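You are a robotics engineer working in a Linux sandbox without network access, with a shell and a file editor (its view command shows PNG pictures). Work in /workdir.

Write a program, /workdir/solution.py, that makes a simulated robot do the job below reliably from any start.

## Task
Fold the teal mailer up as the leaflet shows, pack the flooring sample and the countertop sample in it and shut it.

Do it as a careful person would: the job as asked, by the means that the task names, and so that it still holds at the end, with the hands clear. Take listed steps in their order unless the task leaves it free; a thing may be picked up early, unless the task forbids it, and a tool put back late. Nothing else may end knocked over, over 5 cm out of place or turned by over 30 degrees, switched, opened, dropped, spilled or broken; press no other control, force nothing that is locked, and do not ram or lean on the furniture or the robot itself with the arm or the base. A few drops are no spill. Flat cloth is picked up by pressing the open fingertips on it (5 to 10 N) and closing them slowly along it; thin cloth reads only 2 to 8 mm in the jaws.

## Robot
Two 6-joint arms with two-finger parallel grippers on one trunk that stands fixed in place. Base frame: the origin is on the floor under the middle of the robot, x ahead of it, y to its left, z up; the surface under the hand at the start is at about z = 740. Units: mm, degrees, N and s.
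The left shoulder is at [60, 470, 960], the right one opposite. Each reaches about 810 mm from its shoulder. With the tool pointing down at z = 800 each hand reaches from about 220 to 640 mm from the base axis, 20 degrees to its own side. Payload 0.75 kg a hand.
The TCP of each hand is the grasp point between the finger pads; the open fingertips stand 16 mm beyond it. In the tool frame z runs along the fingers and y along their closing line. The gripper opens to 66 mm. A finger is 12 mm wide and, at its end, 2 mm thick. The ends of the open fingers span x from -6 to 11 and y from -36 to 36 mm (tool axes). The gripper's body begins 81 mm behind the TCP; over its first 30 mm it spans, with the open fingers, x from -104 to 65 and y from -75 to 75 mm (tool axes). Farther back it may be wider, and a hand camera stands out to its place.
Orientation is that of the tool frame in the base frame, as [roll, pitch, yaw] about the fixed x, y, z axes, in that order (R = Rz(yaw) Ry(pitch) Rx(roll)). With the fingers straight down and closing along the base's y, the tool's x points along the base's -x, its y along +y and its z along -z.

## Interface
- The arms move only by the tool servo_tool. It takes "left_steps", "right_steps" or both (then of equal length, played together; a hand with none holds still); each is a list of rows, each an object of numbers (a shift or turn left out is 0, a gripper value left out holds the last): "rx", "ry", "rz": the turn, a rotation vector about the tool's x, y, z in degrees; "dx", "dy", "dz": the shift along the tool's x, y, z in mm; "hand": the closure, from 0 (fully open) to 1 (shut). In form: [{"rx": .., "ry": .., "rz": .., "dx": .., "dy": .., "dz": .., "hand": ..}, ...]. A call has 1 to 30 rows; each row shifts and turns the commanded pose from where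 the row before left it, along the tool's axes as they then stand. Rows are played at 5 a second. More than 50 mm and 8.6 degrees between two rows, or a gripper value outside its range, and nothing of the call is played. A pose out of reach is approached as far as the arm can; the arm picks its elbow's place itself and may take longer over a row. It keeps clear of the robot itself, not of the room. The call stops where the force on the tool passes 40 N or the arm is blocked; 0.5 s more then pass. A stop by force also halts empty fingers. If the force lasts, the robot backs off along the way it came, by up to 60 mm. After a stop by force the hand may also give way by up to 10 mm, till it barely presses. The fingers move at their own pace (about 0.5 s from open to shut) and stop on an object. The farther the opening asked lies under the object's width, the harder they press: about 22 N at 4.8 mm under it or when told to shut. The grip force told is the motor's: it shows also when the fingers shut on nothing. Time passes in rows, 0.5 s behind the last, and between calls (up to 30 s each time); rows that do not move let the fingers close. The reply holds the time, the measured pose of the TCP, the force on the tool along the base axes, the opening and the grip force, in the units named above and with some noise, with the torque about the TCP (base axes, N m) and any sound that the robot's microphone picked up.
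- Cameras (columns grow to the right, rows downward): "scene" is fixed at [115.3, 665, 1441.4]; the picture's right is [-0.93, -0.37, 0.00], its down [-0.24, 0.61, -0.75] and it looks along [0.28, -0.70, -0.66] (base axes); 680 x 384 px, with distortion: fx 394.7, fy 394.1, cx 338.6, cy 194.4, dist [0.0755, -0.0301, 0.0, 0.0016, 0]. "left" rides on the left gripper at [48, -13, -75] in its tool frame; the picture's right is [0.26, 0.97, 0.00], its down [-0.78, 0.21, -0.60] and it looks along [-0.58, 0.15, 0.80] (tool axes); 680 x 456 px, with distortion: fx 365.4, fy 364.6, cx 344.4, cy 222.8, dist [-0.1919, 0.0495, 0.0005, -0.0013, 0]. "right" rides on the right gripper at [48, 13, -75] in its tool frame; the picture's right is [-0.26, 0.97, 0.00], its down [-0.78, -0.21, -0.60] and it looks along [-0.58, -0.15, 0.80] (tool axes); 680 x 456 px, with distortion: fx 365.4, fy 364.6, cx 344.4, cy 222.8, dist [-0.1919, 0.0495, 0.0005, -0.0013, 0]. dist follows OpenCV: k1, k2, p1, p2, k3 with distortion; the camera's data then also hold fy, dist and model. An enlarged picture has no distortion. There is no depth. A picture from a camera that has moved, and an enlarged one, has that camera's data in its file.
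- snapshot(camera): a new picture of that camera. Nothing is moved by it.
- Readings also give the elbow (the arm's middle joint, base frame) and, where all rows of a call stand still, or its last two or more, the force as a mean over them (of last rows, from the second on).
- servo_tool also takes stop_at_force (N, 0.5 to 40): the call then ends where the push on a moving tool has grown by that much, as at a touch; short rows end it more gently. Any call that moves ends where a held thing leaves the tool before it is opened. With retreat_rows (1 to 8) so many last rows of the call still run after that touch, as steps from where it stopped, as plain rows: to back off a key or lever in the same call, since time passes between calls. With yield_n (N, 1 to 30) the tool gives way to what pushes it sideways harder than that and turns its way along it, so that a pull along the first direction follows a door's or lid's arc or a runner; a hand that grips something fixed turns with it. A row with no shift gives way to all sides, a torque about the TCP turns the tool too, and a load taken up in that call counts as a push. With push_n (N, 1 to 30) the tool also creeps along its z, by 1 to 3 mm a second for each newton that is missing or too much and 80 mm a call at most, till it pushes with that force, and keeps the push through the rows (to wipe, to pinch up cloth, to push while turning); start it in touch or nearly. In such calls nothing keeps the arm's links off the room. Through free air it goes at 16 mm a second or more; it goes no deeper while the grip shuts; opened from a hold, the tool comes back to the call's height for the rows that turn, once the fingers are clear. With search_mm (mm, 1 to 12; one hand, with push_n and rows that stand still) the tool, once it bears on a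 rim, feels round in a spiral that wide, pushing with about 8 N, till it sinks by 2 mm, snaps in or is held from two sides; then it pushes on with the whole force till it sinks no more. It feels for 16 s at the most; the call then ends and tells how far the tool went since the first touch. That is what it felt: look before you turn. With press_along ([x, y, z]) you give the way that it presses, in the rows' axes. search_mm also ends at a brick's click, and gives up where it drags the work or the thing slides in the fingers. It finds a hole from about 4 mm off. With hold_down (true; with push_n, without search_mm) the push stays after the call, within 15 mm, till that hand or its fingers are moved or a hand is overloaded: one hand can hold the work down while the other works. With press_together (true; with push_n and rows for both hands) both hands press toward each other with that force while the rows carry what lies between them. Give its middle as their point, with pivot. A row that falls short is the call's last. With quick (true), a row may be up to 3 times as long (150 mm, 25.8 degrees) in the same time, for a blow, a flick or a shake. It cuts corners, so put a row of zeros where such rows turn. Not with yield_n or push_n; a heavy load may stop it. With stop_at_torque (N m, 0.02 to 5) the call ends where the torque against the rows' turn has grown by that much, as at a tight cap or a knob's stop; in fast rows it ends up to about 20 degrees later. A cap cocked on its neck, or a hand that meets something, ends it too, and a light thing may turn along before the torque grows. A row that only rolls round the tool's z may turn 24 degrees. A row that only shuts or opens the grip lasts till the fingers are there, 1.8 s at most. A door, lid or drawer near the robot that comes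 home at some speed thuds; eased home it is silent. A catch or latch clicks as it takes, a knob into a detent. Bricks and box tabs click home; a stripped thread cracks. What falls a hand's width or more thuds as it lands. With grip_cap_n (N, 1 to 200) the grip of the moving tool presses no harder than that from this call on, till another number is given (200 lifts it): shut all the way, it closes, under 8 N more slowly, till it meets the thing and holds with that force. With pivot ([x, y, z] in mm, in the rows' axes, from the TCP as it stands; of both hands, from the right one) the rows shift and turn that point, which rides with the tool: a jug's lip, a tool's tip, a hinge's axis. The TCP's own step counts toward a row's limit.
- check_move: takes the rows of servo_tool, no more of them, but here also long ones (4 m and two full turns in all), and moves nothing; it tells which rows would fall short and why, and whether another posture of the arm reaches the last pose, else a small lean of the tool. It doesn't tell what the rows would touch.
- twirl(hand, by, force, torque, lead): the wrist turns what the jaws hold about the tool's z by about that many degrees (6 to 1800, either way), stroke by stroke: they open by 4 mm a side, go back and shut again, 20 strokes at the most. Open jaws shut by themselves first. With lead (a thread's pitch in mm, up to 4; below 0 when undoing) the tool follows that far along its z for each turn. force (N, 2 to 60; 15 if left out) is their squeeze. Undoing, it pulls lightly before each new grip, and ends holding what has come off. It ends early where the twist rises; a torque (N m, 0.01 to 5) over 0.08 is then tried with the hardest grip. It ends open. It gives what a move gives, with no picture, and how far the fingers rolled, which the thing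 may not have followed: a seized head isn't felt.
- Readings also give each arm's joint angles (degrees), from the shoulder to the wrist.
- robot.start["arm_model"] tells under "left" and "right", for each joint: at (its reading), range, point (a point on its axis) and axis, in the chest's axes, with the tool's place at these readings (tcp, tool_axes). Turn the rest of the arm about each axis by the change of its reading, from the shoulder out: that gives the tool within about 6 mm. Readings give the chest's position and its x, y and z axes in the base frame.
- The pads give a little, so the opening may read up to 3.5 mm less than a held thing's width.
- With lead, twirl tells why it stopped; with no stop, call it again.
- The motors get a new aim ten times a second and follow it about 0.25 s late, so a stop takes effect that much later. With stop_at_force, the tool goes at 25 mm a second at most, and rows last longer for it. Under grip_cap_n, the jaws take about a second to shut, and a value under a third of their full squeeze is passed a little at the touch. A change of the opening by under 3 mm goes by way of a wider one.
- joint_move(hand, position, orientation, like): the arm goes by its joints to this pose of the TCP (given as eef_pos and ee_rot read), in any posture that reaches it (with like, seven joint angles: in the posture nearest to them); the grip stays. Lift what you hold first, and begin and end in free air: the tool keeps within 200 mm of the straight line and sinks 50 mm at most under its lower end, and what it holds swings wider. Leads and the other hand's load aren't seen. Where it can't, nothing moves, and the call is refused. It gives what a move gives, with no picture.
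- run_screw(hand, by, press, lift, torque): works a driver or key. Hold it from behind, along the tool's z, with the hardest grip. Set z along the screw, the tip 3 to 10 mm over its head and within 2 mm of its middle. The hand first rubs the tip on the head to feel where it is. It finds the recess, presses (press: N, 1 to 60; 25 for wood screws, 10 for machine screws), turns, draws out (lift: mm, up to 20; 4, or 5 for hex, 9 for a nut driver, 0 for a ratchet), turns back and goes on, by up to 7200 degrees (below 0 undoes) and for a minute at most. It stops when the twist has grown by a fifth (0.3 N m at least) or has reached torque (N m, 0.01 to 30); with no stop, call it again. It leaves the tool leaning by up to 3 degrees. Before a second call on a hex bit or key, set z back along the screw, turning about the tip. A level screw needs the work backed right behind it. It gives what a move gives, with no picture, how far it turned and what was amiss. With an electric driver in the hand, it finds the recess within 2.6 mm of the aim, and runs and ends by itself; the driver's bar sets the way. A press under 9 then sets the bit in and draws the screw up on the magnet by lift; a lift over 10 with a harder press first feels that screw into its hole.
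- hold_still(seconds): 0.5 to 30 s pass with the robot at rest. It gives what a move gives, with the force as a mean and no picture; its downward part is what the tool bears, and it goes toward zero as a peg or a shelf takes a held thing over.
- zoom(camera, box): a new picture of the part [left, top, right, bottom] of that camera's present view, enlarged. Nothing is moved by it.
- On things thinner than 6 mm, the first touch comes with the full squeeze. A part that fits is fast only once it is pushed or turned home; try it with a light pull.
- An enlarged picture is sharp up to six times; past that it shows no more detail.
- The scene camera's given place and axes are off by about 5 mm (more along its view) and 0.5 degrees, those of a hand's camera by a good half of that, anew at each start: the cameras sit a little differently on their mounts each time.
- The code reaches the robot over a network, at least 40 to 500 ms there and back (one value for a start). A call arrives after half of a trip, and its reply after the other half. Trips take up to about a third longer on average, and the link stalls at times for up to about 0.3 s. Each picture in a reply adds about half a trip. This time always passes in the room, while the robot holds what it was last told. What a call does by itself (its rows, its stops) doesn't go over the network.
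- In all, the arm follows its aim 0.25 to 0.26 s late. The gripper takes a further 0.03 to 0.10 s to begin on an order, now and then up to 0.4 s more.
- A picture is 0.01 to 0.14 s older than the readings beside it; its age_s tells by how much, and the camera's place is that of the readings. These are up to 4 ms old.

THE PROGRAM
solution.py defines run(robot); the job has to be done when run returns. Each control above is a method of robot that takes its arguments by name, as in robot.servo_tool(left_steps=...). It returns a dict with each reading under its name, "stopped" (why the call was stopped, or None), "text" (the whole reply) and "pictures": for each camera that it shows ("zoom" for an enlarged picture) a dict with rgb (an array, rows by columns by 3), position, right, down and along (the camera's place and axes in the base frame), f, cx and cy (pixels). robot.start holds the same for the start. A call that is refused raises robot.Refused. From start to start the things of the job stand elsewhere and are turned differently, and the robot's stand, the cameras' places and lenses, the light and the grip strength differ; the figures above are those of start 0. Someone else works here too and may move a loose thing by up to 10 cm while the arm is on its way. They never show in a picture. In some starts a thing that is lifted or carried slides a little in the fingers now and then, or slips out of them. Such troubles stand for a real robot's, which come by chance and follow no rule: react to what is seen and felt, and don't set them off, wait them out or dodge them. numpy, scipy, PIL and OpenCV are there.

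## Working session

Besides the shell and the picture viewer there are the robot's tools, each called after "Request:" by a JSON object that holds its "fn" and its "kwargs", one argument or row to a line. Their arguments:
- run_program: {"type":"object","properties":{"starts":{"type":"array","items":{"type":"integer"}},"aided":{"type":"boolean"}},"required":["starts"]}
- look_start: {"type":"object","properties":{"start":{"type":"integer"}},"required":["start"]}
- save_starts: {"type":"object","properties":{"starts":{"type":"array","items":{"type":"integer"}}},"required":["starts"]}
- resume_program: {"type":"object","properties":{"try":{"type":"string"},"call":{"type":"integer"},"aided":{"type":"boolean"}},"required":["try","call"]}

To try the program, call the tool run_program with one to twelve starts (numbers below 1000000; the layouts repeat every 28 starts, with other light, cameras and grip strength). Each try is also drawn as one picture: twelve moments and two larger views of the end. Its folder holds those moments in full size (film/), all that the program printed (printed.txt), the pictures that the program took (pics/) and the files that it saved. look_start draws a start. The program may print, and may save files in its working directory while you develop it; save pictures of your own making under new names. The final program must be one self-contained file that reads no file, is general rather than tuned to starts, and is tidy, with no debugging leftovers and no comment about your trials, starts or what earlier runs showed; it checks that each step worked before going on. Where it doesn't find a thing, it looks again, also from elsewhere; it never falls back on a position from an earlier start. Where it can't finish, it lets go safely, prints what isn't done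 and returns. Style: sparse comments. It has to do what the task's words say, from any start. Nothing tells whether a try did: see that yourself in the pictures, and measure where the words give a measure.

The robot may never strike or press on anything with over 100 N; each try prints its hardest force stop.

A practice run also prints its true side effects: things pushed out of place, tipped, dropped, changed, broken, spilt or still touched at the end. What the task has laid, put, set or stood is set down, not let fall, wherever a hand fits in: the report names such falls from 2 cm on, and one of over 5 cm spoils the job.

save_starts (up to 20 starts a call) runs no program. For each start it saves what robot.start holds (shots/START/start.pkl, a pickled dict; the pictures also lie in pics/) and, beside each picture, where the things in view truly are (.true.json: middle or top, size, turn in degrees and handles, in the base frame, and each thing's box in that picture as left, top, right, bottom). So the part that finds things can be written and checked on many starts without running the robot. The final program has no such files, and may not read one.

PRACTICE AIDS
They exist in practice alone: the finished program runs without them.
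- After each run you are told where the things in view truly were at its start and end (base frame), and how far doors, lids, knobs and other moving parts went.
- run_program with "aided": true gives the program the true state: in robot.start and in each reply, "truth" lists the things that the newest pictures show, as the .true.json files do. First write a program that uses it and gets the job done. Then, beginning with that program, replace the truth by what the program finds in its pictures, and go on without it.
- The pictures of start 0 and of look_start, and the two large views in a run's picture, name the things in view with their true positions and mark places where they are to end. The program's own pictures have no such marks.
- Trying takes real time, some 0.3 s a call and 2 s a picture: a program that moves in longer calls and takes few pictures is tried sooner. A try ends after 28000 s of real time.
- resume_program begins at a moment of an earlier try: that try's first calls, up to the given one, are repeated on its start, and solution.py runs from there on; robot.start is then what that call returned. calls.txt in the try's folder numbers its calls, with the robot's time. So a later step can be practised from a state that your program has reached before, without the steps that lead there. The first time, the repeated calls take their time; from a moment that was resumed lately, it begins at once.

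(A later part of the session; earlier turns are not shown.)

```bash
cd /workdir && cat dev/lib2.py
```

```text
import numpy as np, cv2, time, pickle
from scipy.spatial.transform import Rotation as Rot
np.set_printoptions(precision=1,suppress=True,linewidth=200)
SIDE={'left':1,'right':-1}
FLANGE=np.array([[0,0,1],[0,1,0],[-1,0,0.]])
def unit(v):
    v=np.asarray(v,float); return v/np.linalg.norm(v)
def rot(axis,deg): return Rot.from_rotvec(unit(axis)*np.radians(deg)).as_matrix()
def frame(z,x=None,y=None):
    z=unit(z)
    if x is not None:
        x=np.asarray(x,float); x=unit(x-z*(x@z)); y=np.cross(z,x)
    else:
        y=np.asarray(y,float); y=unit(y-z*(y@z)); x=np.cross(y,z)
    return np.c_[x,y,z]
def Rx(a): c,s=np.cos(a),np.sin(a); return np.array([[1,0,0],[0,c,-s],[0,s,c]])
def Ry(a): c,s=np.cos(a),np.sin(a); return np.array([[c,0,s],[0,1,0],[-s,0,c]])
def Rz(a): c,s=np.cos(a),np.sin(a); return np.array([[c,-s,0],[s,c,0],[0,0,1]])
def fk(side,q):
    sg=SIDE[side]; q=np.radians(q)
    R=Rz(-sg*q[0])@Ry(q[1]); p=np.array([60,470*sg,960.])+R@[59.55,0,300]
    R=R@Ry(q[2]-np.pi/2); p=p+R[:,0]*300
    R=R@Rx(-sg*q[3])@Ry(q[4])@Rx(-sg*q[5])
    return p+R[:,0]*199.8,R@FLANGE
def ik(side,p,R,near):
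    sg=SIDE[side]
    w=p-R[:,2]*199.8-[60,470*sg,960]; a=np.arctan2(w[1],w[0]); r=np.hypot(w[0],w[1]); L1=np.hypot(59.55,300); off=np.arctan2(59.55,300)
    d=np.hypot(r,w[2]); e=np.arccos(np.clip((d*d-L1*L1-9e4)/(600*L1),-1,1))
    q2=np.arctan2(r,w[2])-np.arctan2(300*np.sin(e),L1+300*np.cos(e))-off; q3=e+off
    M=(Rz(a)@Ry(q2+q3-np.pi/2)).T@R@FLANGE.T
    b=np.arccos(np.clip(M[0,0],-1,1)); a4=np.arctan2(M[1,0],-M[2,0]); a6=np.arctan2(M[0,1],M[0,2])
    c=[np.degrees([-sg*a,q2,q3,-sg*x,y,-sg*z]) for x,y,z in ((a4,b,a6),(a4+np.pi,-b,a6+np.pi))]
    c=[near+(k-near+180)%360-180 for k in c]
    return min(c,key=lambda k:np.abs(k-near).sum())
def pose(r,h): return np.array(r[h+'_eef_pos'],float), Rot.from_euler('xyz',r[h+'_ee_rot'],degrees=True).as_matrix()
LOG=[]
GIVE=np.array([.2,.2,.16,.8,.42,1.])
TIP=np.array([5.5,0,16.])
def gravity(q):
    q=np.radians(q); a=q[1]+q[2]-np.pi/2
    r1=59.55*np.cos(q[1])+300*np.sin(q[1]); r2=300*np.cos(a); r3=75*(np.cos(a)*np.cos(q[4])-np.sin(a)*np.sin(q[4])*np.cos(q[3]))
    g3=.75*r2/2+.95*(r2+r3)
    return np.array([0,(.48+1.7)*r1+g3,g3,0,0,0])*.00981
def lag(q):
    g=gravity(q); return g*[0,.16,.13,0,0,0],np.array([.2,.42,.2,.22,.3,.25])+.1*np.abs(g)
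class Arm:
    def __init__(s,h,r):
        s.h=h; s.tip=TIP.copy(); s.off=np.zeros(6); s.read(r); s.cmd=(pose(r,h)[0]+[0,0,8],np.diag([-1.,1,-1])); s.qc=s.q.copy(); s.qd=s.q.copy(); s.slack=np.zeros(6); s.bias=np.zeros(6); s.load=np.zeros(6); s.grip=1-r[h+'_finger_gap']/66.1; s.grip=float(np.clip(s.grip,0,1))
    def read(s,r):
        s.q=ik(s.h,*pose(r,s.h),np.array(r[s.h+'_joint angles'])[[0,1,3,4,5,6]]); s.F=np.array(r[s.h+'_contact_force']); s.gap=r[s.h+'_finger_gap']
    def true(s,q=None):
        p,R=fk(s.h,(s.q if q is None else q)+s.off); return p+R@s.tip,R
    def joints(s,p,R): return ik(s.h,p-R@s.tip,R,s.qd+s.off)-s.off
    def jac(s,q=None):
        q=s.q if q is None else q; p=s.true(q)[0]
        return np.array([(s.true(q+d*.01)[0]-p)/np.radians(.01) for d in np.eye(6)]).T
    def rebase(s):
        p=s.true()[0]; s.qd=s.joints(p,s.true(s.qd)[1]); return p
    def resync(s):
        sag,band=lag(s.q); s.cmd=fk(s.h,s.q+s.slack*band-sag+s.load); s.bias=np.zeros(6)
    def row(s,qc=None):
        if qc is None: sag,band=lag(s.qd); qc=s.qd+s.slack*band-sag+s.load+s.bias
        p,R=fk(s.h,qc); p0,R0=s.cmd; d=R0.T@(p-p0); w=np.degrees(Rot.from_matrix(R0.T@R).as_rotvec()); s.cmd=(p,R); s.qc=qc
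        return dict(dx=d[0],dy=d[1],dz=d[2],rx=w[0],ry=w[1],rz=w[2],hand=s.grip,at=(p,R))
    def rows(s,way,step,turn):
        out=[]; p,R=s.true(s.qd)
        for w in way:
            p1=np.asarray(w[0],float); R1=R if w[1] is None else w[1]
            g0=s.grip; g1=w[2] if len(w)>2 and w[2] is not None else g0
            swing=Rot.align_vectors(R1[:,2],R[:,2])[0].as_rotvec(); twist=Rot.from_matrix((Rot.from_rotvec(swing).as_matrix()@R).T@R1).as_rotvec()[2]
            end=s.qd[5]-SIDE[s.h]*np.degrees(twist); goal=ik(s.h,p1-R1@s.tip,R1,np.r_[s.qd[:5],end])[5]
            if abs(goal)>180: twist+=2*np.pi*np.sign(goal)*SIDE[s.h]
            n=int(max(1,np.ceil(np.linalg.norm(p1-p)/step),np.ceil(np.degrees(np.hypot(np.linalg.norm(swing),twist))/turn)))
            for t in np.arange(1,n+1)/n:
                q=s.joints(p+(p1-p)*t,Rot.from_rotvec(swing*t).as_matrix()@R@Rz(twist*t)); s.grip=float(g0+(g1-g0)*t)
                load=s.load if len(w)<4 else GIVE*(s.jac(q).T@np.asarray(w[3],float))/1000
                s.slack=np.clip(s.slack+(q-s.qd+(load-s.load)*((load-s.load)*load>0))/.12,-1,1); s.qd=q; s.load=load
                out.append(s.row())
            p,R=p1,R1
        return out
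def split(r):
    d=np.array([r.get(k,0) for k in ('dx','dy','dz')]); w=np.array([r.get(k,0) for k in ('rx','ry','rz')]); n=int(max(np.linalg.norm(d)/49,np.linalg.norm(w)/8.5))+1
    T=Rot.from_rotvec(np.radians(w)/n)
    return [dict(zip(('dx','dy','dz','rx','ry','rz'),[*(T**-i).apply(d)/n,*w/n]),hand=r['hand'],at=r['at']) for i in range(n)]
class Bot:
    def __init__(s,robot):
        s.n=0; s.heard=''; s.z={}; s.robot=robot; s.r=robot.start; s.a={h:Arm(h,s.r) for h in SIDE}
    def sync(s,h,cmd):
        s.n+=1; s.r=s.robot.joint_move(hand=h,position=cmd[0].tolist(),orientation=Rot.from_matrix(cmd[1]).as_euler('xyz',degrees=True).tolist(),like=s.r[h+'_joint angles'])
    def play(s,rows,rest=0,**kw):
        rows={h:[x for r in v for x in split(r)] for h,v in rows.items()}
        n=max(map(len,rows.values()))+rest; i=0
        for h in rows: rows[h]+=[dict(hand=s.a[h].grip,at=s.a[h].cmd)]*(n-len(rows[h]))
        while i<n:
            s.n+=1; s.r=s.robot.servo_tool(**{h+'_steps':[{k:x for k,x in r.items() if k!='at'} for r in v[i:i+30]] for h,v in rows.items()},**kw); stop=s.r['stopped']; s.heard+=s.r.get('heard') or ''
            extra=[l for l in s.r['text'].split('\n') if not l.startswith(('t:','stop','left_','right_','chest','left joints','right joints'))]
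            if stop or extra: print('  !!',s.n,stop,extra)
            assert 'out of reach' not in s.r['text']
            if not stop: i+=30
            elif 'held thing' in stop:
                i+=int(stop.split()[3])
                for h in rows: s.sync(h,rows[h][i-1]['at'])
            else:
                for h in rows:
                    a=s.a[h]; a.read(s.r); a.qd=a.q.copy(); a.slack=np.zeros(6); a.load=np.zeros(6); a.row(); s.sync(h,a.cmd)
                break
        for h,a in s.a.items(): a.read(s.r)
        LOG.append(('state',s.n,pickle.dumps(({h:vars(a) for h,a in s.a.items()},s.c,s.M,s.z))))
        LOG.append(('go',{h:a.cmd for h,a in s.a.items()},{k:v for k,v in s.r.items() if k!='pictures'}))
        return s.r
    def go(s,left=None,right=None,step=30,turn=5.5,rest=0,**kw):
        return s.play({h:s.a[h].rows(w,step,turn) for h,w in (('left',left),('right',right)) if w is not None},rest,**kw)
    def settle(s,*hs,tol=.8,n=4):
        for _ in range(n):
            rows={}
            for h in hs:
                a=s.a[h]
                if np.linalg.norm(a.true()[0]-a.true(a.qd)[0])>tol:
                    e=a.qd-a.q; m=np.abs(e)>.06; same=a.slack*np.sign(e)>.6
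                    a.bias=a.bias+e*m*np.where(same,1,.5); a.slack=np.where(m,np.sign(e),a.slack); rows[h]=[a.row()]
            if not rows: break
            s.play(rows)
    def touch(s,h,d=(0,0,-1),far=20,step=1.5,rise=4):
        a=s.a[h]; d=unit(d); p,R=a.true(a.qd); base=[]
        for k in range(1,int(far/step)+1):
            s.go(**{h:[(p+d*k*step,R)]}); f=-a.F@d
            if len(base)>=2 and f>np.median(base[-3:])+rise:
                a.qd=a.q.copy(); return a.true()[0]
            base.append(f)
    def wait(s,t): s.n+=1; s.r=s.robot.hold_still(seconds=t)
    def calm(s,h,keep=0):
        s.a[h].slack=s.a[h].slack*keep; s.play({h:[s.a[h].row()]})
    def press(s,h,F):
        s.go(**{h:[(*s.a[h].true(s.a[h].qd),None,F)]})
    def place(s,r):
        m=thing(r,'teal mailer')
        if m and m['tilt']<5: s.c=np.array([*m['centre'][:2],740.]); s.M=rot((0,0,1),m['yaw'])
    def show(s,h,tag=''):
        a=s.a[h]; p,R=a.true(); c,C=a.true(a.qd)
        f=lambda v:'(%s)'%' '.join('%.1f'%x for x in v); print(s.n,tag,h[0],'tip',f(s.local(p)),'e',f(s.M.T@(p-c)),'F',f(s.M.T@a.F),angles(s.r),*(['gap',a.gap] if 1<a.gap<64 else []))
    def F(s,z,**k): return frame(s.M@z,**{a:s.M@v for a,v in k.items()})
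    def local(s,p): return s.M.T@(p-s.c)
    def world(s,u,v,z): return s.c+s.M@[u,v,z]
    def snap(s,cam,tag=''):
        s.n+=1; r=s.robot.snapshot(camera=cam); LOG.append(('pic',tag,cam,r['pictures'][cam],{k:v for k,v in s.r.items() if k!='pictures'},r.get('truth'))); return r
    def zoom(s,cam,box,tag=''):
        s.n+=1; r=s.robot.zoom(camera=cam,box=[int(b) for b in box]); LOG.append(('zoom',tag,cam,r['pictures']['zoom'],{k:v for k,v in s.r.items() if k!='pictures'},r.get('truth'))); return r
    def watch(s,P=None,size=330):
        c=s.robot.start['pictures'].get('scene',SCENE) if 'pictures' in s.robot.start else SCENE
        q=np.array([c['right'],c['down'],c['along']])@((s.world(0,30,40) if P is None else P)-c['position']); x,y=q[:2]/q[2]*c['f']+[c['cx'],c['cy']]; w=size/2/q[2]*c['f']
        r=s.zoom('scene',[max(0,x-w),max(0,y-w*.6),min(679,x+w),min(383,y+w*.6)]); print('   ',angles(r)); return r
SCENE=None
def angles(r):
    T=r.get('truth') or []; m=thing(r,'teal mailer')
    short=lambda n:''.join(w[0] for w in n.split()[2:])+('g' if n.endswith('wing') else '')
    return ('M%d,%d,%d/%d/%d '%(*m['centre'],m['yaw'],m['tilt']) if m else '')+' '.join(sorted(f"{short(t['name'])}={t['now']:.0f}" for t in T if 'now' in t and 'mailer' in t['name'] and abs(t['now'])>.5))
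def thing(r,name):
    for t in r.get('truth') or []:
        if t['name']==name: return t
def start4(robot):
    global SCENE
    SCENE=dict(SCENE4)
    b=Bot(robot); b.c=np.array([339,38,740.]); b.M=rot((0,0,1),-88.8)
    b.a['left'].off=np.array([1.1,.4,-.6,-1.9,-.6,-.2]); b.a['right'].off=np.array([-.4,1.1,-1.1,0,1.4,-3.7])
    if RESUME:
        b.n,st=RESUME; A,b.c,b.M,b.z=pickle.loads(st)
        for h in A:
            a=b.a[h]; vars(a).update(A[h]); p=a.true()[0]; a.read(robot.start) if RESUME[0] and 'truth' in robot.start and robot.start['t']>1 else 0
            if np.linalg.norm(a.true()[0]-p)>6: print('resync',h,a.true()[0]-p); a.resync()
    return b
RESUME=None
def run(robot):
    t0=time.time()
    try: main(robot)
    except Exception as e: import traceback; print('FAIL',repr(e),[(f.name,f.lineno) for f in traceback.extract_tb(e.__traceback__)][2:])
    finally: print('real',round(time.time()-t0)); pickle.dump(LOG,open('log.pkl','wb'))
SCENE4={k:np.array(v) for k,v in {'position': [249.2, -635.4, 1550.5], 'right': [0.9766, -0.2153, 0.0], 'down': [-0.1613, -0.7319, -0.662], 'along': [0.1425, 0.6465, -0.7495], 'f': 371.8, 'cx': 338.6, 'cy': 194.4} .items()}
```

```bash
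cd /workdir && cat dev/s1.py dev/s2.py dev/s3.py dev/s4.py
```

```text
DRY=False
HAND={1:'right',-1:'left'}
UP=np.array([0,0,1.]); FREE=(0,0,0)
def cs(a): return np.cos(np.radians(a)),np.sin(np.radians(a))
def ang(b,name):
    t=thing(b.r,'teal mailer '+name); return t['now'] if t else -99
def land(b,force=8,step=2.5,**start):
    go=dict(start); k=0
    P={h:b.a[h].true(b.a[h].qd) for h in start}
    while go and k<10:
        k+=1; z={h:b.a[h].true()[0][2] for h in go}
        b.go(**{h:[(P[h][0]-UP*k*step,P[h][1])] for h in go})
        go={h:1 for h in go if k==1 or z[h]-b.a[h].true()[0][2]>.45*step}
    b.go(**{h:[(b.a[h].rebase(),None,None,-force*UP)] for h in start})
def holdpose(b,s,lean=30):
    c,n=cs(lean); return frame((0,s*n,-c),x=(-1,0,0))
def leaning(b,s,lean):
    c,n=cs(lean); return b.F((-s*n,0,-c),x=(0,-1,0))
def hold(b,spots,force=18,lean=30,pose=holdpose):
    for s in spots: b.a[HAND[s]].tip=TIP.copy()
    b.go(**{HAND[s]:[(b.world(*uv,90),pose(b,s,lean),1,FREE),(b.world(*uv,7),None)] for s,uv in spots.items()})
    land(b,force,**{HAND[s]:1 for s in spots})
    if force>10:
        for s in spots: b.calm(HAND[s])
def lift(b,*hs,z=90):
    w={}
    for h in hs:
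        p,R=b.a[h].true(b.a[h].qd); w[h]=[(p+3*UP,R,None,FREE),(np.array((p[0],p[1],740+z)),R)]
    b.go(**w)
def park(b,s,x=330,y=230,z=900):
    b.a[HAND[s]].tip=TIP.copy(); b.go(**{HAND[s]:[((x,-s*y,z),holdpose(b,s,20),None,FREE)]})
def drag(b,c,yaw):
    for _ in range(3):
        if np.linalg.norm(b.c[:2]-c)<10 and abs(np.degrees(np.arctan2(b.M[1,0],b.M[0,0]))-yaw)<4: return
        slide(b,c,yaw)
def slide(b,c,yaw,v=35):
    hold(b,{1:(125,v),-1:(-125,v)},10,15)
    uv={h:b.local(b.a[h].true()[0]) for h in SIDE}; y0=np.degrees(np.arctan2(b.M[1,0],b.M[0,0])); c0=b.c; c=np.array([*c,740.])
    n=int(2+abs(yaw-y0)/8)
    b.go(**{h:[(c0+(c-c0)*t+rot(UP,y0+(yaw-y0)*t)@uv[h],None,None,-15*UP) for t in np.arange(1,n+1)/n] for h in SIDE},step=10)
    lift(b,'left','right'); b.c=c; b.M=rot(UP,yaw); b.place(b.r); print(b.n,'drag',angles(b.r))
FLAP={'tuck flap':(1,(42,231),(0,1),59,0),'front wall':(1,(55,-56.6),(0,-1),65,0)}
for s,w in HAND.items():
    FLAP.update({w+' lid wing':(s,(s*81.8,186),(s,0),54.7,0),w+' back ear':(s,(s*90,82),(s,0),50.2,0),w+' inner wall':(s,(s*165,0),(s,0),61,0)})
def strain(a,p,R):
    q=ik(a.h,p,R,np.array([40,30,70,0,60,60.])); d=np.linalg.norm(p-R[:,2]*199.8-[60,470*SIDE[a.h],960])
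    return (max(0,d-540)/15)**2+(max(0,30-q[4])/8)**2+(max(0,abs(q[5])-150)/15)**2
class Flap:
    def __init__(f,b,name,lean=0,m=1):
        s,H,n,f.L,_=FLAP[name]; f.h=HAND[s]; f.H=b.world(*H,0); f.n=b.M@[*n,0]
        side=b.M@((0,-1,0) if n[0] else (s,0,0)); c,k=cs(lean)
        f.R0=frame(-c*UP-k*side,x=m*side); f.sg=np.sign(f.R0[:,1]@f.n); f.x=5.5+5*m*np.sign(lean); f.lean=lean
    @staticmethod
    def best(b,name,keys,prefer=0,m=1):
        def cost(f):
            a=b.a[f.h]; return max(strain(a,f.at(x,0)-f.R(t)@[5.5,f.sg*33,16],f.R(t)) for x,t in keys(f.L))
        return min(((cost(f)+((k-prefer)/20)**2,k,f) for k in range(-20,41,5) for f in [Flap(b,name,k,m)]),key=lambda c:c[:2])[2]
    def R(f,tilt): return rot(np.cross(UP,f.n),tilt)@f.R0
    def at(f,a,z): return f.H+a*f.n+z*UP
def pry(b,name,top=30,cap=11,down=21,push=4,wait=10,m=1,rate=2.5):
    b.place(b.r); f=Flap.best(b,name,lambda L:[(L+8,6),(L-10,-top)],0,m); h=f.h; a=b.a[h]; edge=np.array([f.x,f.sg*33,16]); back=edge*[1,-1,1]; a.tip=edge; load=-down*UP
    b.go(**{h:[(f.at(f.L+9,70),f.R(6),0,FREE),(f.at(f.L+9,b.z.get(h,0)+4),None)]}); land(b,12,**{h:1}); E=a.true()[0]; b.z[name]=b.z[h]=E[2]-740
    a.tip=back; P=E+f.R(2.6)@(back-edge); b.go(**{h:[(P,f.R(2.6),0,-12*UP),(P,f.R(-1.5),0,-12*UP)]}); err=np.degrees((a.true()[0][2]-E[2]-2.6)/67)
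    a.tip=edge; b.go(**{h:[(E,f.R(6+err),0,-6*UP),(E-f.n*18,None,0,-6*UP-3*f.n)]},step=5); E=a.rebase()
    a.tip=back; P=E+f.R(2.6+err)@(back-edge); b.go(**{h:[(P,f.R(2.6+err),0,-12*UP),(P,f.R(2+err),0,load)]})
    b.go(**{h:[(P-f.n*k,None,k/33,load-push*f.n) for k in range(4)]+[(P-f.n*3,None,1)]},rest=2,grip_cap_n=cap); g=a.gap
    a.tip=np.array([f.x,-f.sg*(g/2+1),16]); P=a.rebase(); out=[]
    for t in ((top/3,top*2/3,top) if SLOW else (top,)):
        b.go(**{h:[(P,f.R(-t),1,load-push*f.n)]},turn=2.5 if t<13 else rate,rest=(t==top)*wait); out.append('%.0f g%.1f'%(ang(b,name),a.gap))
    b.go(**{h:[(P,None,0,-3*UP),(P,None,0,FREE),(P+15*UP,None),(P+80*UP,f.R(0))]})
    b.c=b.c+f.n*((E-f.at(f.L,0))@f.n); m=thing(b.r,'teal mailer'); print('edge ref err',m and b.local(np.array(m['centre'])))
    print(b.n,name,f.lean,'z %.1f err %.1f gap %.1f'%(E[2]-740,err,g),out,angles(b.r)); assert DRY or ang(b,name)>3
SLOW=True
def crease(length,t,r): return .074*length*(min(t,12)+.38*max(0,t-12))/r
CREASE={'tuck flap':154,'front wall':180,'left lid wing':109,'right lid wing':109,'left back ear':60,'right back ear':60}
def fold(b,name,wait,tilt=8,lean=0,end=176,slow=10):
    f=Flap.best(b,name,lambda L:[(L+6,tilt),(12-L,tilt)],lean,-1 if lean else 1); h=f.h; a=b.a[h]; a.tip=np.array([f.x,f.sg*33,16]); L=f.L; z=b.z.get(name,b.z[h]); R=f.R(tilt); c,k=cs(tilt); r=L-12
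    arc=lambda t,r=r:f.at(r*cs(t)[0],z+2+r*cs(t)[1])
    push=lambda t:crease(CREASE[name],t,r)*(UP*cs(t)[0]-f.n*cs(t)[1])
    way=[(f.at(L*cs(t)[0]-2-12*k*min(1,t/12),z+max(0,L*cs(t)[1]-12*c)),R,0,-f.n*max(7,crease(CREASE[name],t,r))-UP*2*(t<10)) for t in range(4,76-tilt,7)]+[(arc(t),R,0,push(t)) for t in np.linspace(85-tilt,end,10)]
    b.go(**{h:[(f.at(L+7,80),R,0,FREE),(f.at(L+7,z+2),R),(f.at(L+6,z),R,0,-2*UP),(f.at(L-1,z),R,0,-2*UP-3*f.n)]}); b.show(h,'edge')
    b.go(**{h:way},step=slow); t=ang(b,name); b.show(h,'flat')
    b.n+=1; b.r=b.robot.hold_still(seconds=wait); t1=ang(b,name)
    b.go(**{h:[(arc(t),R,0,push(t)*max(0,t-110)/70) for t in range(end-16,79,-15)]+[(arc(75,L+8),R,0,FREE),(arc(80,L+45),R)]},step=20)
    print(b.n,name,f.lean,'flat %.0f %.0f'%(t,t1),angles(b.r)); assert DRY or t>100
def s_drag1(b): b.place(b.r); drag(b,(260,-15),-106); park(b,-1)
def s_pryR(b):
    pry(b,'right lid wing'); pry(b,'right back ear',cap=8)
def s_pryT(b): pry(b,'tuck flap')
def s_foldR(b):
    b.place(b.r); hold(b,{-1:(-60,-10)},20); fold(b,'right back ear',5); lift(b,'left',z=20); hold(b,{-1:(-65,85)},20); fold(b,'right lid wing',8); lift(b,'left')
def s_foldT(b):
    b.place(b.r); hold(b,{-1:(-45,156)},22,32); fold(b,'tuck flap',8,2,lean=20); lift(b,'left'); park(b,-1)
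def s_drag2(b): b.place(b.r); drag(b,(345,20),-64); park(b,1)
def s_pryL(b):
    pry(b,'left lid wing'); pry(b,'left back ear',cap=8)
def s_foldL(b):
    b.place(b.r); hold(b,{1:(60,-10)},20); fold(b,'left back ear',5); lift(b,'right',z=20); hold(b,{1:(45,45)},20); fold(b,'left lid wing',8); b.watch(); lift(b,'right')
def s_pryF(b): park(b,-1); pry(b,'front wall',24,12,20,3,15)
def s_foldF(b): b.place(b.r); hold(b,{-1:(-45,15)},23,32,leaning); fold(b,'front wall',8,5,lean=15,end=144,slow=2.5); lift(b,'left')
def steps(robot,*names):
    b=start4(robot)
    for n in names: print('==',n,'from call',b.n); globals()['s_'+n](b)
    print('== end',b.n)
def s_drag3(b): b.place(b.r); drag(b,(348,0),-90)
def grip(b,h,value,cap=200,rest=3):
    b.a[h].grip=float(value); b.play({h:[b.a[h].row()]},rest=rest,grip_cap_n=cap)
def across(b,s,lean,tilt=0):
    c,k=cs(lean); return rot(b.M[:,0],tilt)@b.F((-s*k,0,-c),x=(-s,0,0))
def wallhold(b,s,u,tilt=0):
    h=HAND[s]; a=b.a[h]; a.tip=TIP.copy(); R=across(b,s,28,tilt); c,k=cs(tilt); P=b.world(u,-56.6-42*k,b.z[h]+42*c)
    b.go(**{h:[(P+60*UP-R[:,2]*30,R,.35,FREE),(P-R[:,2]*35,R),(P,R)]}); grip(b,h,1)
    b.go(**{h:[(a.rebase(),None,1,-16*UP)]}); b.calm(h); b.show(h,'wall')
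def letgo(b,h,value=.4,far=60):
    a=b.a[h]; p,R=a.true(a.qd); b.go(**{h:[(p,R,None,FREE),(p,R,value),(p,R),(p,R),(p-R[:,2]*far,R)]})
def frontear(b,s):
    b.place(b.r); h=HAND[s]; a=b.a[h]; a.tip=TIP.copy(); R=across(b,s,15,2); r=35; z=b.z[h]+31
    def at(t,gap=None,dz=0):
        u,v=r*np.array(cs(t)); gap=max(0,v+10) if gap is None else gap
        return b.world(s*(90+u),-59+v-gap/2,z+dz),rot(b.M[:,0],np.interp(t,(-10,50),(-12,0)))@R,1-gap/66
    b.go(**{h:[(*at(-55,0,70),FREE),at(-55)]})
    for ts in ((-40,-25,-10,5,20,35,50),(60,75,90,105),(120,130,140)):
        b.go(**{h:[(*at(t),crease(60,max(0,t),r)*(b.M@[-s*cs(t)[1],cs(t)[0],0])*(t<125)) for t in ts]},step=12); b.show(h,'ear')
    b.go(**{h:[at(150,20),at(162,10),(at(180,0)[0]+b.M@[0,1.5,0],R,1)]},rest=25); b.show(h,'pinch')
    b.go(**{h:[at(160,18),at(140),at(120),at(100),at(85),at(85,None,70)]},step=15); b.show(h,'done')
def s_earR(b): b.place(b.r); wallhold(b,-1,-45); frontear(b,1); letgo(b,'left'); b.watch()
def s_earL(b): b.place(b.r); park(b,-1); wallhold(b,1,40); frontear(b,-1); letgo(b,'right'); b.watch()

def carry(b,h,c,yaw):
    a=b.a[h]; b.place(b.r); p,R=a.true(a.qd); uv=b.local(p); R=b.M.T@R; y0=np.degrees(np.arctan2(b.M[1,0],b.M[0,0])); c0=b.c; c=np.array([*c,740.]); n=int(2+abs(yaw-y0)/8)
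    b.go(**{h:[(c0+(c-c0)*t+rot(UP,y0+(yaw-y0)*t)@uv+UP,rot(UP,y0+(yaw-y0)*t)@R,None,FREE) for t in np.arange(1,n+1)/n]},step=8,turn=3); b.settle(h); b.c=c; b.M=rot(UP,yaw); b.show(h,'carried')
    b.go(**{h:[(a.rebase()-UP,None,1,-16*UP)]}); b.calm(h)
def s_earL2(b): carry(b,'right',(310,0),-90); frontear(b,-1); lift(b,'left',z=130); carry(b,'right',(308,25),-76); letgo(b,'right')
def s_wh(b): wallhold(b,1,40)
def s_dragA(b): b.place(b.r); drag(b,(305,0),-90)
def s_dragB(b): b.place(b.r); drag(b,(384,0),-90)
def s_backR(b): park(b,-1); pry(b,'right back ear',cap=8); b.place(b.r); hold(b,{-1:(-50,10)},20); fold(b,'right back ear',6); lift(b,'left')
def s_backL(b): park(b,1); pry(b,'left back ear',cap=8); b.place(b.r); hold(b,{1:(50,10)},20); fold(b,'left back ear',6); lift(b,'right')
def along(b,lean,tilt=0,m=1):
    c,k=cs(lean); return rot(b.M[:,1],tilt)@b.F((0,k,-c),x=(0,-m,0))
def earpoint(b,s,t,a,d,u=88):
    c,k=cs(t); return b.world(s*u,56.6+a*c-d*k,b.z[HAND[s]]+1.5+a*k+d*c)
def swing(b,s,up,out,start,end,lean,m):
    h=HAND[s]; a=b.a[h]; a.tip=TIP.copy(); at=lambda t:earpoint(b,s,t,up,out,86); R=lambda t:along(b,lean+t-end,0,m)
    b.go(**{h:[(at(start)+40*UP-R(start)[:,2]*30,R(start),.55,FREE),(at(start)-R(start)[:,2]*30,None),(at(start),None)]}); b.settle(h); grip(b,h,1); b.show(h,'pinch')
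    off=a.true()[0]-at(start); load=lambda t:-UP*np.interp(t,(0,60,90),(5,12,16))
    for ks in np.array_split(np.linspace(start,end,13)[1:],3):
        b.go(**{h:[(at(k)+off,R(k),1,load(k)) for k in ks]},step=2.5,turn=2.5); b.show(h,'raise')
    return lambda k:(at(k)+off,R(k),1)
def stroke(b,start,end,lean):
    b.place(b.r); at=swing(b,-1,14,34,start,end,lean,1); rest=.65*(end-12)
    b.n+=1; b.r=b.robot.hold_still(seconds=4); b.show('left','held')
    b.go(left=[(*at(t),-UP*(t-rest)/3) for t in np.linspace(end,rest+8,4)[1:]],step=5); letgo(b,'left',.55,45); b.show('left','off')
def s_raise1(b): park(b,1); stroke(b,0,58,38); stroke(b,29,86,34)
def s_dragF(b): b.place(b.r); drag(b,(340,15),-62)
def s_dragC(b): b.place(b.r); drag(b,(302,25),-75)
def s_pryF(b): park(b,-1); pry(b,'front wall',21,12,20,3,10,-1,.6)
def s_foldF(b): hold(b,{-1:(-40,18)},23,35,holdpose); fold(b,'front wall',10,12,lean=15,end=154,slow=2.5); lift(b,"left")
def s_pryIR(b): park(b,-1); pry(b,'right inner wall',30,9)
def s_pryIL(b): pry(b,'left inner wall',30,9)
```

```bash
cd /workdir && cat dev/s5.py dev/s6.py dev/s9.py dev/mk.py dev/dry.py
```

```text
def upright(b,s,lean): return rot(UP,s*25)@across(b,s,lean,8)
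def haul(b,s,up=42,out=33,lean=-46,end=95):
    b.place(b.r); h=HAND[s]; a=b.a[h]; a.tip=TIP.copy(); at=lambda t:earpoint(b,s,t,up,out,87); R=lambda t:along(b,lean+min(t,88),0,1); z=R(0)[:,2]
    b.go(**{h:[(at(0)+70*UP,R(35),.55,FREE),(at(0)+25*UP,None),(at(0),R(0))]}); b.settle(h); grip(b,h,1); b.show(h,'pinch')
    off=a.true()[0]-at(0)
    for ks in np.array_split(np.linspace(0,end,13)[1:],3):
        b.go(**{h:[(at(k)+off,R(k),1,-UP*np.interp(k,(40,80),(2,10))) for k in ks]},step=2.5,turn=2); b.show(h,'raise')
    b.calm(h); b.show(h,'calm')
def s_raise(b): b.place(b.r); wallhold(b,1,40); haul(b,-1); letgo(b,'right',.4,90); b.show('left','alone')
def sidepose(b,s,lean,v,twist,m=-1):
    def at(u,z,beta,g=66,F=(0,0),k=0):
        R=rot(b.M[:,1],s*beta)@along(b,lean,0,m)@rot(UP,-s*twist*min(1,beta/10)); c,n=cs(beta); k=(k-.5)*g
        return b.world(s*(u+k*c),v,b.z[HAND[s]]+z-k*n),R,1-g/66,-F[0]*s*b.M[:,0]-F[1]*UP
    return at
def phase1(b,s):
    b.place(b.r); h=HAND[s]; b.a[h].tip=TIP.copy(); at=sidepose(b,s,0,-8,0,1)
    def arc(t):
        c,k=cs(t); r=np.interp(t,(0,45),(122,106)); return at(95+r*c,4+r*k,45,66,(2*k,0))
    b.go(**{h:[at(240,110,30),at(240,25,45),at(238,5,45)]}); b.show(h,'start')
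    for ts in ((0,),(8,16,24,32),(42,52,62,72),(82,92)):
        b.go(**{h:[arc(t) for t in ts]},step=6); b.show(h,'lift')
    b.n+=1; b.r=b.robot.hold_still(seconds=4)
    b.go(**{h:[arc(70),arc(50),at(200,75,45),at(235,90,40)]},step=12); b.show(h,'up')
def inner(b,s,lean=8):
    at=sidepose(b,s,lean,-8,0,1); return lambda u,z,beta,g,F=(0,0):at(u,z,beta,g,F,1)
def phase2(b,s):
    b.place(b.r); h=HAND[s]; I=inner(b,s)
    b.go(**{h:[I(215,110,35,20),I(205,66,35,20)]}); b.show(h,'round')
    b.go(**{h:[I(175,68,35,20),I(150,84,35,25),I(122,97,30,33),I(96,101,24,42,(2,0))]},step=6); b.show(h,'over')
def ease(b,h,by,down=7):
    a=b.a[h]; p=a.rebase(); R=a.true(a.qd)[1]; T=rot(b.M[:,0],-by); H=b.world(0,56.6,1.5)
    b.go(**{h:[(H+T@(p-H),T@R,None,-down*UP)]},step=1.5); b.settle(h); b.calm(h); b.show(h,'eased')
def chain(b,w):
    t=np.cumsum([ang(b,w+' '+n) for n in ('outer wall','wall top','inner wall')]); P=np.array([93.3,1.5])+np.cumsum([L*np.array(cs(a)) for L,a in zip((65,6.7,64),t)],0)
    a=b.a[w]; print(b.n,'ang',np.diff(t,prepend=0),'tab',P[2],'gap',a.gap,'grip',b.r[w+'_finger_force'],'tip',b.local(a.true()[0]),'bw',ang(b,'back wall'))
def staple(b,s):
    b.place(b.r); h=HAND[s]; a=b.a[h]; I=inner(b,s); b.heard=''
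    b.go(**{h:[I(80,99,22,42,(2,1)),I(70,90,22,34,(2,2)),I(67,78,20,30,(2,2)),I(66,66,20,29,(2,3)),I(66,54,16,28,(2,3)),I(66,46,12,28,(2,3))]},step=4,grip_cap_n=200); chain(b,h)
    b.wait(18); chain(b,h)
    b.go(**{h:[I(64,26,0,30,(2,2))]+[I(94-g,np.interp(g,(14,30),(20,24)),0,g) for g in range(29,13,-1)]},step=3); chain(b,h)
    b.go(**{h:[I(94-g,np.interp(g,(6,13),(16,20)),0,g) for g in np.arange(13,5.9,-.5)]},step=3,rest=2); chain(b,h)
    p=a.true()[0]; z=a.true(a.qd)[0][2]; p[2]=z
    b.go(**{h:[(p-UP*k*.4,None,1-(6+k*.3)/66) for k in range(20)]}); chain(b,h)
    top=p-s*2.5*b.M[:,0]; top[2]=740+b.z[h]+69; R=a.true(a.qd)[1]
    b.go(**{h:[(p,None,.7),(top+12*UP,None),(top+12*UP,None,1),(top+3*UP,None)]},step=12); b.settle(h,n=2)
    b.go(**{h:[(top-2*UP,None,1,-F*UP) for F in (4,12,20,26)]},rest=4); chain(b,h)
    b.go(**{h:[(top,None,1,FREE),(top+15*UP,None)]}); chain(b,h); return p
def wallgrip(b,s,v=5,z=28):
    h=HAND[s]; b.place(b.r); R=rot(b.M[:,1],s*4)@along(b,8); P=b.world(s*90,v,b.z[h]+z)
    b.go(**{h:[(P+62*UP,R,.6,FREE),(P,R)]},step=15); b.settle(h,n=2); grip(b,h,1); b.go(**{h:[(b.a[h].rebase(),None,1,-10*UP)]}); b.calm(h); b.show(h,'wallgrip')
def s_stR(b): ease(b,'left',3.8); staple(b,1)
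def s_p1R(b): phase1(b,1)
def s_p2R(b): phase2(b,1)
def s_swap(b): wallgrip(b,1); letgo(b,'left',.6,90); park(b,-1,300,300); carry(b,'right',(305,-15),-105)
def s_p1L(b): phase1(b,-1)
def s_p2L(b): phase2(b,-1)
def s_stL(b): staple(b,-1); letgo(b,'right',.6,90); b.show('right','free')

def lidpoint(b,t,u,r,off=0):
    c,k=cs(t); return b.world(u,56.6-r*k-off*c,66.7+r*c-off*k)
def lidback(b,h,u,end=-60):
    b.place(b.r); b.a[h].tip=TIP.copy(); R=rot(b.M[:,1],30*SIDE[h]*-1)@along(b,22)
    b.go(**{h:[(lidpoint(b,15,u+70,145),R,1,FREE),(lidpoint(b,8,u,145),R)]})
    b.go(**{h:[(lidpoint(b,t,u,150,6),R) for t in np.linspace(0,end,8)]},step=7,rest=20); b.show(h,'lid')
    b.go(**{h:[(lidpoint(b,t,u,145,6),R) for t in np.linspace(end,-15,4)]+[(lidpoint(b,0,u+100,150),R)]},step=15); b.show(h,'lid')
def s_lid(b): b.press('left',-19*UP); b.calm('left'); b.show('left','firm'); lidback(b,'right',-5)
def s_stL0(b): staple(b,-1)
def s_home(b): carry(b,'right',(335,0),-90); letgo(b,'right',.6,90); park(b,-1,300,300); b.place(b.r)
def reachable(b,h,p,options):
    a=b.a[h]; return min(options,key=lambda R:abs(ik(h,p-R@a.tip,R,np.array([40,30,70,0,60,0.]))[5]-40))
def pack(b,name,h,z,size):
    a=b.a[h]; a.tip=TIP.copy(); t=thing(b.r,name) or dict(centre={'right':(428,-337),'left':(332,350)}[h],yaw={'right':99,'left':54}[h]); P=np.array([*t['centre'][:2],740+b.z[h]+7])
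    R=reachable(b,h,P,[frame(-UP,x=rot(UP,t['yaw']+k)@(1,0,0)) for k in (0,180)])
    b.go(**{h:[(P+150*UP,R,0,FREE),(P+25*UP,R)]}); b.settle(h,n=2); b.go(**{h:[(P,R)]},step=8); grip(b,h,1); b.show(h,'grasp')
    b.place(b.r); Q=b.world(0,4,b.z[h]+z+7); R=b.F(-UP,x=(SIDE[h],0,0)); R=rot(UP,0)@R
    b.go(**{h:[(P+130*UP,None),(Q*[1,1,0]+870*UP,R),(Q*[1,1,0]+830*UP,R)]},step=20); b.settle(h,n=2); b.show(h,'over')
    b.go(**{h:[(Q-3*UP,R)]},step=7,rest=2); b.show(h,'down')
    b.go(**{h:[(Q,R),(Q,R,1-(size+6)/66),(Q,R),(Q,R),(Q+100*UP,R)]},step=15); t=thing(b.r,name); print(t and (b.local(np.array(t['centre'])),t['yaw'],t['size']))
    park(b,-SIDE[h],300,300)
def s_pack(b): pack(b,'flooring sample','right',3,48); pack(b,'countertop sample','left',19,52)
def lidaxes(b,t):
    c,k=cs(t); return b.M@(0,-k,c),b.M@(0,-c,-k)
def onlid(b,t,u,r,n=0):
    e,f=lidaxes(b,t); return b.world(u,62,66.5+b.z['right'])+r*e+n*f
def ontuck(b,t,bend,u,d,n=0):
    e,f=lidaxes(b,t+bend); return onlid(b,t,u,109.2)+d*e+n*f
def tuck(b,s,start=-35,m=1):
    b.place(b.r); h=HAND[s]; a=b.a[h]; a.tip=TIP.copy(); c,k=cs(72)
    def at(t,bend,out=0):
        e=lidaxes(b,t+bend)[0]; z=-c*e-k*s*b.M[:,0]; return ontuck(b,t,bend,s*52,36)-out*z,frame(z,x=m*e)
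    b.go(**{h:[(*at(start,0,75),0,FREE),at(start,0)]}); grip(b,h,1); b.show(h,'tuck')
    b.go(**{h:[at(t,bend) for t,bend in zip(np.linspace(start,-5,9),np.linspace(0,112,9))]},step=6,turn=4); b.show(h,'bent'); b.wait(6)
    b.go(**{h:[at(-5,95),at(-5,80),at(-5,68),(*at(-5,68),.4),at(-5,68),at(-5,68,75)]},step=15); b.show(h,'off')
def s_tuck(b): tuck(b,1)
def wing(b,s,m=1):
    b.place(b.r); h=HAND[s]; a=b.a[h]; a.tip=TIP.copy(); e,f=lidaxes(b,-5); c,k=cs(60); R=frame(-c*e-k*s*b.M[:,0],x=m*e)
    def at(t,gap=66,r=42,out=0):
        u,n=r*np.array(cs(t)); return onlid(b,-5,s*(81.8+u),56,n+2-gap/2)-out*R[:,2],R,1-gap/66
    b.go(**{h:[(*at(-45,66,42,70),FREE),at(-45)]})
    for ts in ((-25,-5,15,30,45),(60,75,90,105),(120,135)):
        b.go(**{h:[at(t,66 if t<95 else 42*cs(t)[1]+12) for t in ts]},step=10); b.show(h,'wing')
    b.go(**{h:[at(150,24,38),at(165,12,35),(at(180,0,33)[0],R,1)]},rest=25); b.show(h,'pinch')
    b.go(**{h:[at(160,22,36),at(140,42),at(120,55),at(100,62),at(85,66,42,70)]},step=15); b.show(h,'done')
def fronthold(b,s):
    h=HAND[s]; b.place(b.r); b.a[h].tip=TIP.copy(); R=across(b,s,20,4); P=b.world(s*10,-56.6,b.z[h]+42)
    b.go(**{h:[(P+75*UP+b.M@(s*40,-10,0),R,.55,FREE),(P-R[:,2]*40,R),(P,R)]}); grip(b,h,1)
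    b.go(**{h:[(b.a[h].rebase(),None,1,-16*UP)]}); b.calm(h); b.show(h,'front')
def s_wingR(b): fronthold(b,-1); wing(b,1); letgo(b,'left',.55,70); park(b,-1,300,300)
def s_wingL(b): fronthold(b,1); wing(b,-1); letgo(b,'right',.55,70)
def shut(b,s):
    b.place(b.r); h=HAND[s]; o=HAND[-s]; b.a[h].tip=TIP.copy(); u=s*15; side=rot(b.M[:,1],s*15)
    def at(t,bend,off=0):
        P=ontuck(b,t,bend,u,38,-2.5-off); D=b.M.T@(onlid(b,t,u,87,-4)-P); lean=max(-5,np.degrees(np.arctan2(D[2],D[1]))); gap=66 if lean==-5 else min(66,np.linalg.norm(D)); c,k=cs(lean)
        return P+b.M@(0,c,k)*gap/2,side@across(b,s,0,lean),1-gap/66
    b.go(**{h:[(b.world(s*60,-60,235),at(0,66)[1],0,FREE),(at(-5,66)[0]+30*UP,None),at(-5,66,4)]})
    b.go(**{h:[at(t,np.interp(t,(0,45),(68,80))) for t in np.linspace(0,45,6)]},step=7); b.show(h,'lid')
    R=rot(b.M[:,0],-22)@rot(b.M[:,1],-s*25)@along(b,0,0,-1); P=b.world(-s*15,62+6,b.z[o]+42)
    b.go(**{o:[(P+b.M@(-s*130,40,60),R,0,FREE),(P+b.M@(0,25,10),R),(P,R)]}); b.show(o,'stop')
    for way in ([(48,92),(52,108)],[(58,109),(65,108)]):
        b.go(**{h:[at(*k) for k in way]},step=4); b.show(h,'tuck')
    def press(t,lean,gap):
        c,k=cs(lean); return onlid(b,t,u,90,-2)-b.M@(0,c,k)*gap/2,side@across(b,s,0,lean),1-gap/66
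    b.go(**{h:[press(70,25,55),press(80,8,66),press(90,0,66)]},step=4); b.show(h,'down')
    b.press(h,-8*UP); b.show(h,'pressed'); b.wait(8); lift(b,h,o,z=140); b.show(h,'off'); b.wait(15); b.show(h,'later')
def s_shut(b): shut(b,1)
def camlook(b,h,target,eye,up):
    sg=SIDE[h]; pos=np.array([48,-13*sg,-75.]); C=np.array([[.26*sg,.97,0],[-.78,.21*sg,-.6],[-.58,.15*sg,.8]]).T
    u,_,vt=np.linalg.svd(C); C=u@vt
    W=frame(target-eye,y=-np.asarray(up,float)); R=W@C.T
    return eye-R@pos+R@TIP,R
import sys,pickle,glob
src=open('dev/lib2.py').read()+''.join(open(f).read() for f in sorted(glob.glob('dev/s[0-9].py')))
src+=f"def main(robot): steps(robot,*{sys.argv[1].split(',')})\n"
if len(sys.argv)>2:
    d=glob.glob(f'runs/{int(sys.argv[2]):03d}_*')[0]; st=[l for l in pickle.load(open(d+'/log.pkl','rb')) if l[0]=='state' and l[1]<=int(sys.argv[3])][-1]
    src+=f'RESUME=({int(sys.argv[3])},{st[2]!r})\n'; print(d,st[1])
open('solution.py','w').write(src)
"""python3 dev/dry.py : run solution.py on a kinematic fake; prints per step the least margins"""
import sys,pickle,numpy as np,builtins
sys.path.insert(0,'.'); import solution as S
from scipy.spatial.transform import Rotation as Rot
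st=pickle.load(open('shots/4/start.pkl','rb'))
RANGE={h:np.array(st['arm_model'][h]['range'])[[0,1,3,4,5,6]] for h in S.SIDE}
def grid(x,y,z): return np.array([[a,b,c] for a in np.linspace(*x) for b in np.linspace(*y) for c in np.linspace(*z)])
BODY=np.r_[grid((-18,21,3),(-75,75,9),(-105,-72,3)),grid((-104,-38,4),(-25,25,3),(-140,-100,2)),grid((40,65,2),(-10,10,2),(-92,-68,2)),grid((-40,40,3),(-35,35,3),(-230,-111,5))]
FING=np.array([[x*t+5.5*(1-t),s*(33+30*t),16-68*t] for t in np.linspace(0,1,8) for x in(-25,31) for s in(1,-1)])
class Fake:
    def __init__(s):
        s.start=dict(st); s.start['truth']=[]; s.cmd={}; s.q={}; s.g={}; s.m={}; s.t=0; s.calls=0
    def attach(s,b):
        s.b=b
        for h,a in b.a.items(): s.cmd[h]=a.cmd; s.q[h]=a.q.copy(); s.g[h]=a.grip
    def note(s,k,v):
        if v<s.m.get(k,(1e9,))[0]: s.m[k]=(v,s.b.n)
    def reply(s):
        r=dict(stopped=None,text='t:',truth=[],pictures={'zoom':None,'left':None,'right':None,'scene':None})
        for h in S.SIDE:
            p,R=S.fk(h,s.q[h]); r[h+'_eef_pos']=p; r[h+'_ee_rot']=Rot.from_matrix(R).as_euler('xyz',degrees=True); r[h+'_joint angles']=np.insert(s.q[h],2,0); r[h+'_contact_force']=np.zeros(3); r[h+'_finger_force']=0; r[h+'_finger_gap']=66*(1-s.g[h]) if s.g[h]<1 or not s.cap else 60.
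        return r
    cap=False
    def servo_tool(s,left_steps=None,right_steps=None,**kw):
        s.calls+=1; s.cap=kw.get('grip_cap_n',200)<10; W={h:w for h,w in (('left',left_steps),('right',right_steps)) if w}
        for i in range(len(next(iter(W.values())))):
            s.t+=.2
            for h,w in W.items():
                r=w[i]; p,R=s.cmd[h]; d=np.array([r.get(k,0) for k in ('dx','dy','dz')]); t=np.array([r.get(k,0) for k in ('rx','ry','rz')])
                s.note('row',min(50-np.linalg.norm(d),(8.6-np.linalg.norm(t))*5))
                p=p+R@d; R=R@Rot.from_rotvec(np.radians(t)).as_matrix(); s.cmd[h]=(p,R); s.g[h]=r.get('hand',s.g[h]); a=s.b.a[h]
                s.note(h[0]+'reach',603-np.linalg.norm(p-R[:,2]*199.8-[60,470*S.SIDE[h],960]))
                q=S.ik(h,p,R,s.q[h]); s.note(h[0]+'dq',25-np.abs(q-s.q[h]).max()); lim=np.minimum(q-RANGE[h][:,0],RANGE[h][:,1]-q); s.note(h[0]+'lim%d'%(lim.argmin()+1),lim.min()); s.note(h[0]+'q5',abs(q[4]))
                q=q+S.lag(q)[0]-a.slack*S.lag(q)[1]-a.load; P,Q=a.true(q)
                if P[2]<740: q=a.joints(P+[0,0,740-P[2]],Q)
                s.q[h]=q
            B={}
            for h in S.SIDE:
                p,R=S.fk(h,s.q[h]+s.b.a[h].off); B[h]=p+BODY@R.T
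                s.note(h[0]+'low',B[h][:,2].min()-740); p,R=s.cmd[h]; K=p+np.r_[BODY,FING]@R.T; s.note(h[0]+"plate",np.maximum(K[:,0]-175,K[:,2]-830).min())
            s.note('hands',np.linalg.norm(B['left'][:,None]-B['right'],axis=2).min())
        return s.reply()
    def joint_move(s,**k): return s.reply()
    def hold_still(s,seconds): s.t+=seconds; return s.reply()
    def zoom(s,**k): return s.reply()
    snapshot=zoom
f=Fake(); real=builtins.print
S.RESUME=None; b=S.start4(f); b.z=dict(left=0,right=0); f.attach(b); S.print=lambda *a,**k:None; S.DRY=True
LIM=dict(reach=25,dq=5,lim=12,q5=15,low=35,plate=20,hands=35,row=0)
for n in sys.argv[1].split(','):
    f.m={}; t=f.t; c=b.n; getattr(S,'s_'+n)(b)
    real(n,'calls',c,b.n,'%.0fs'%(f.t-t),' '.join('%s=%.0f@%d'%(k,*v) for k,v in f.m.items() if v[0]<[x for j,x in LIM.items() if j in k][0]))
```

```bash
cd /workdir && python3 dev/mk.py home,pack,tuck,wingR,wingL 73 244 && cat dev/b3.py dev/lp.py dev/c4.py dev/c1.py
```

```text
runs/073_start4 244
import sys,pickle,glob,numpy as np
exec(open('dev/lib2.py').read())
hs=[h for h in SIDE if h[0] in sys.argv[2]]; lo,hi=int(sys.argv[3]),int(sys.argv[4])
L=pickle.load(open(glob.glob(f'runs/{int(sys.argv[1]):03d}_*')[0]+'/log.pkl','rb'))
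f=lambda v,k=1:'(%s)'%' '.join('%.*f'%(k,x) for x in v)
for i,l in enumerate(L):
    if l[0]=='state' and lo<=l[1]<=hi:
        A,c,M=pickle.loads(l[2])[:3]; o=[]
        for h in hs:
            a=Arm.__new__(Arm); vars(a).update(A[h]); o+=[f(M.T@(a.true()[0]-c)),'e'+f(M.T@(a.true()[0]-a.true(a.qd)[0])),'F'+f(M.T@a.F,0),'g%.0f'%a.gap]
            if 'q' in sys.argv[2]: o+=[f(a.q,0),f(a.slack),f(a.qc-a.q)]
        print(l[1],*o,angles(L[i+1][2]) if 'n' not in sys.argv[2] else '')
"""dev/lp.py try [cols w]: montage of logged pictures"""
import sys,pickle,glob
from PIL import Image
L=pickle.load(open(glob.glob(f'runs/{int(sys.argv[1]):03d}_*')[0]+'/log.pkl','rb'))
ims=[Image.fromarray(l[3]['rgb']) for l in L if l[0] in('zoom','pic')]
cols=int(sys.argv[2]) if len(sys.argv)>2 else 2; w=int(sys.argv[3]) if len(sys.argv)>3 else 600
if len(sys.argv)>4: ims=[ims[int(k)] for k in sys.argv[4].split(',')]
ims=[i.resize((w,int(i.height*w/i.width))) for i in ims]; h=max(i.height for i in ims)
W=Image.new('RGB',(w*cols,h*-(-len(ims)//cols)))
for k,i in enumerate(ims): W.paste(i,(w*(k%cols),h*(k//cols)))
W.save('dev/t.png'); print(len(ims))
import sys,pickle,json,numpy as np,cv2
sys.path.insert(0,'dev'); from geo import *
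from PIL import Image
ims=[]
for n in range(28):
    st=pickle.load(open(f'shots/{n}/start.pkl','rb'))
    import glob
    T=json.load(open(glob.glob(f'shots/{n}/pics/*scene.true.json')[0])); T=T if isinstance(T,list) else T.get('things',T)
    m=[t for t in T if t['name']=='teal mailer']
    if not m: continue
    m=m[0]
    for h,s in (('left',-1),('right',1)):
        pic=st['pictures'][h]
        try: x,k,e=fitcam(pic,m['centre'],m['yaw'])
        except Exception: continue
        if k<120 or e>.6: continue
        q=camfix(pic,x); a=np.radians(m['yaw']); P=np.array([m['centre'][0]+s*87*np.cos(a),m['centre'][1]+s*87*np.sin(a),743]); p=proj(q,P)
        d=np.linalg.norm(P-q['position'])
        if 60<p[0]<620 and 40<p[1]<260:
            im=ortho(q,m['centre'],m['yaw'],743,(70,245,-60,60) if s>0 else (-245,-70,-60,60),4)
            if s<0: im=im[:,::-1].copy()
            for u in range(70,245,5): cv2.line(im,((u-70)*4,235),((u-70)*4,245+10*(u%10==0)),(255,255,0),1)
            cv2.putText(im,f'{n} {h} d{d:.0f} k{k}',(200,20),0,.6,(255,255,255)); ims.append(im)
print(len(ims)); ims=ims[:4]
Image.fromarray(np.vstack([np.hstack(ims[i:i+2]) for i in range(0,len(ims)-1,2)])).save('dev/t.png')
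import sys,pickle,json; sys.path.insert(0,'dev')
from geo import *
ims=[]
for s in map(int,sys.argv[1].split(',')):
    st=pickle.load(open(f'shots/{s}/start.pkl','rb')); im=ortho(st['pictures']['scene'],(0,0),-90,740,(-600,600,50,850),.42)[...,::-1].copy()
    for x in range(100,801,100): cv2.line(im,(0,int((850-x)*.42)),(im.shape[1],int((850-x)*.42)),(0,0,255) if x in(200,600) else (0,255,255),1)
    cv2.putText(im,str(s),(5,25),0,.9,(0,0,255),2); ims.append(im)
n=4; ims+=[ims[0]*0]*(-len(ims)%n)
cv2.imwrite('dev/t.png',np.vstack([np.hstack(ims[i:i+n]) for i in range(0,len(ims),n)]))
```

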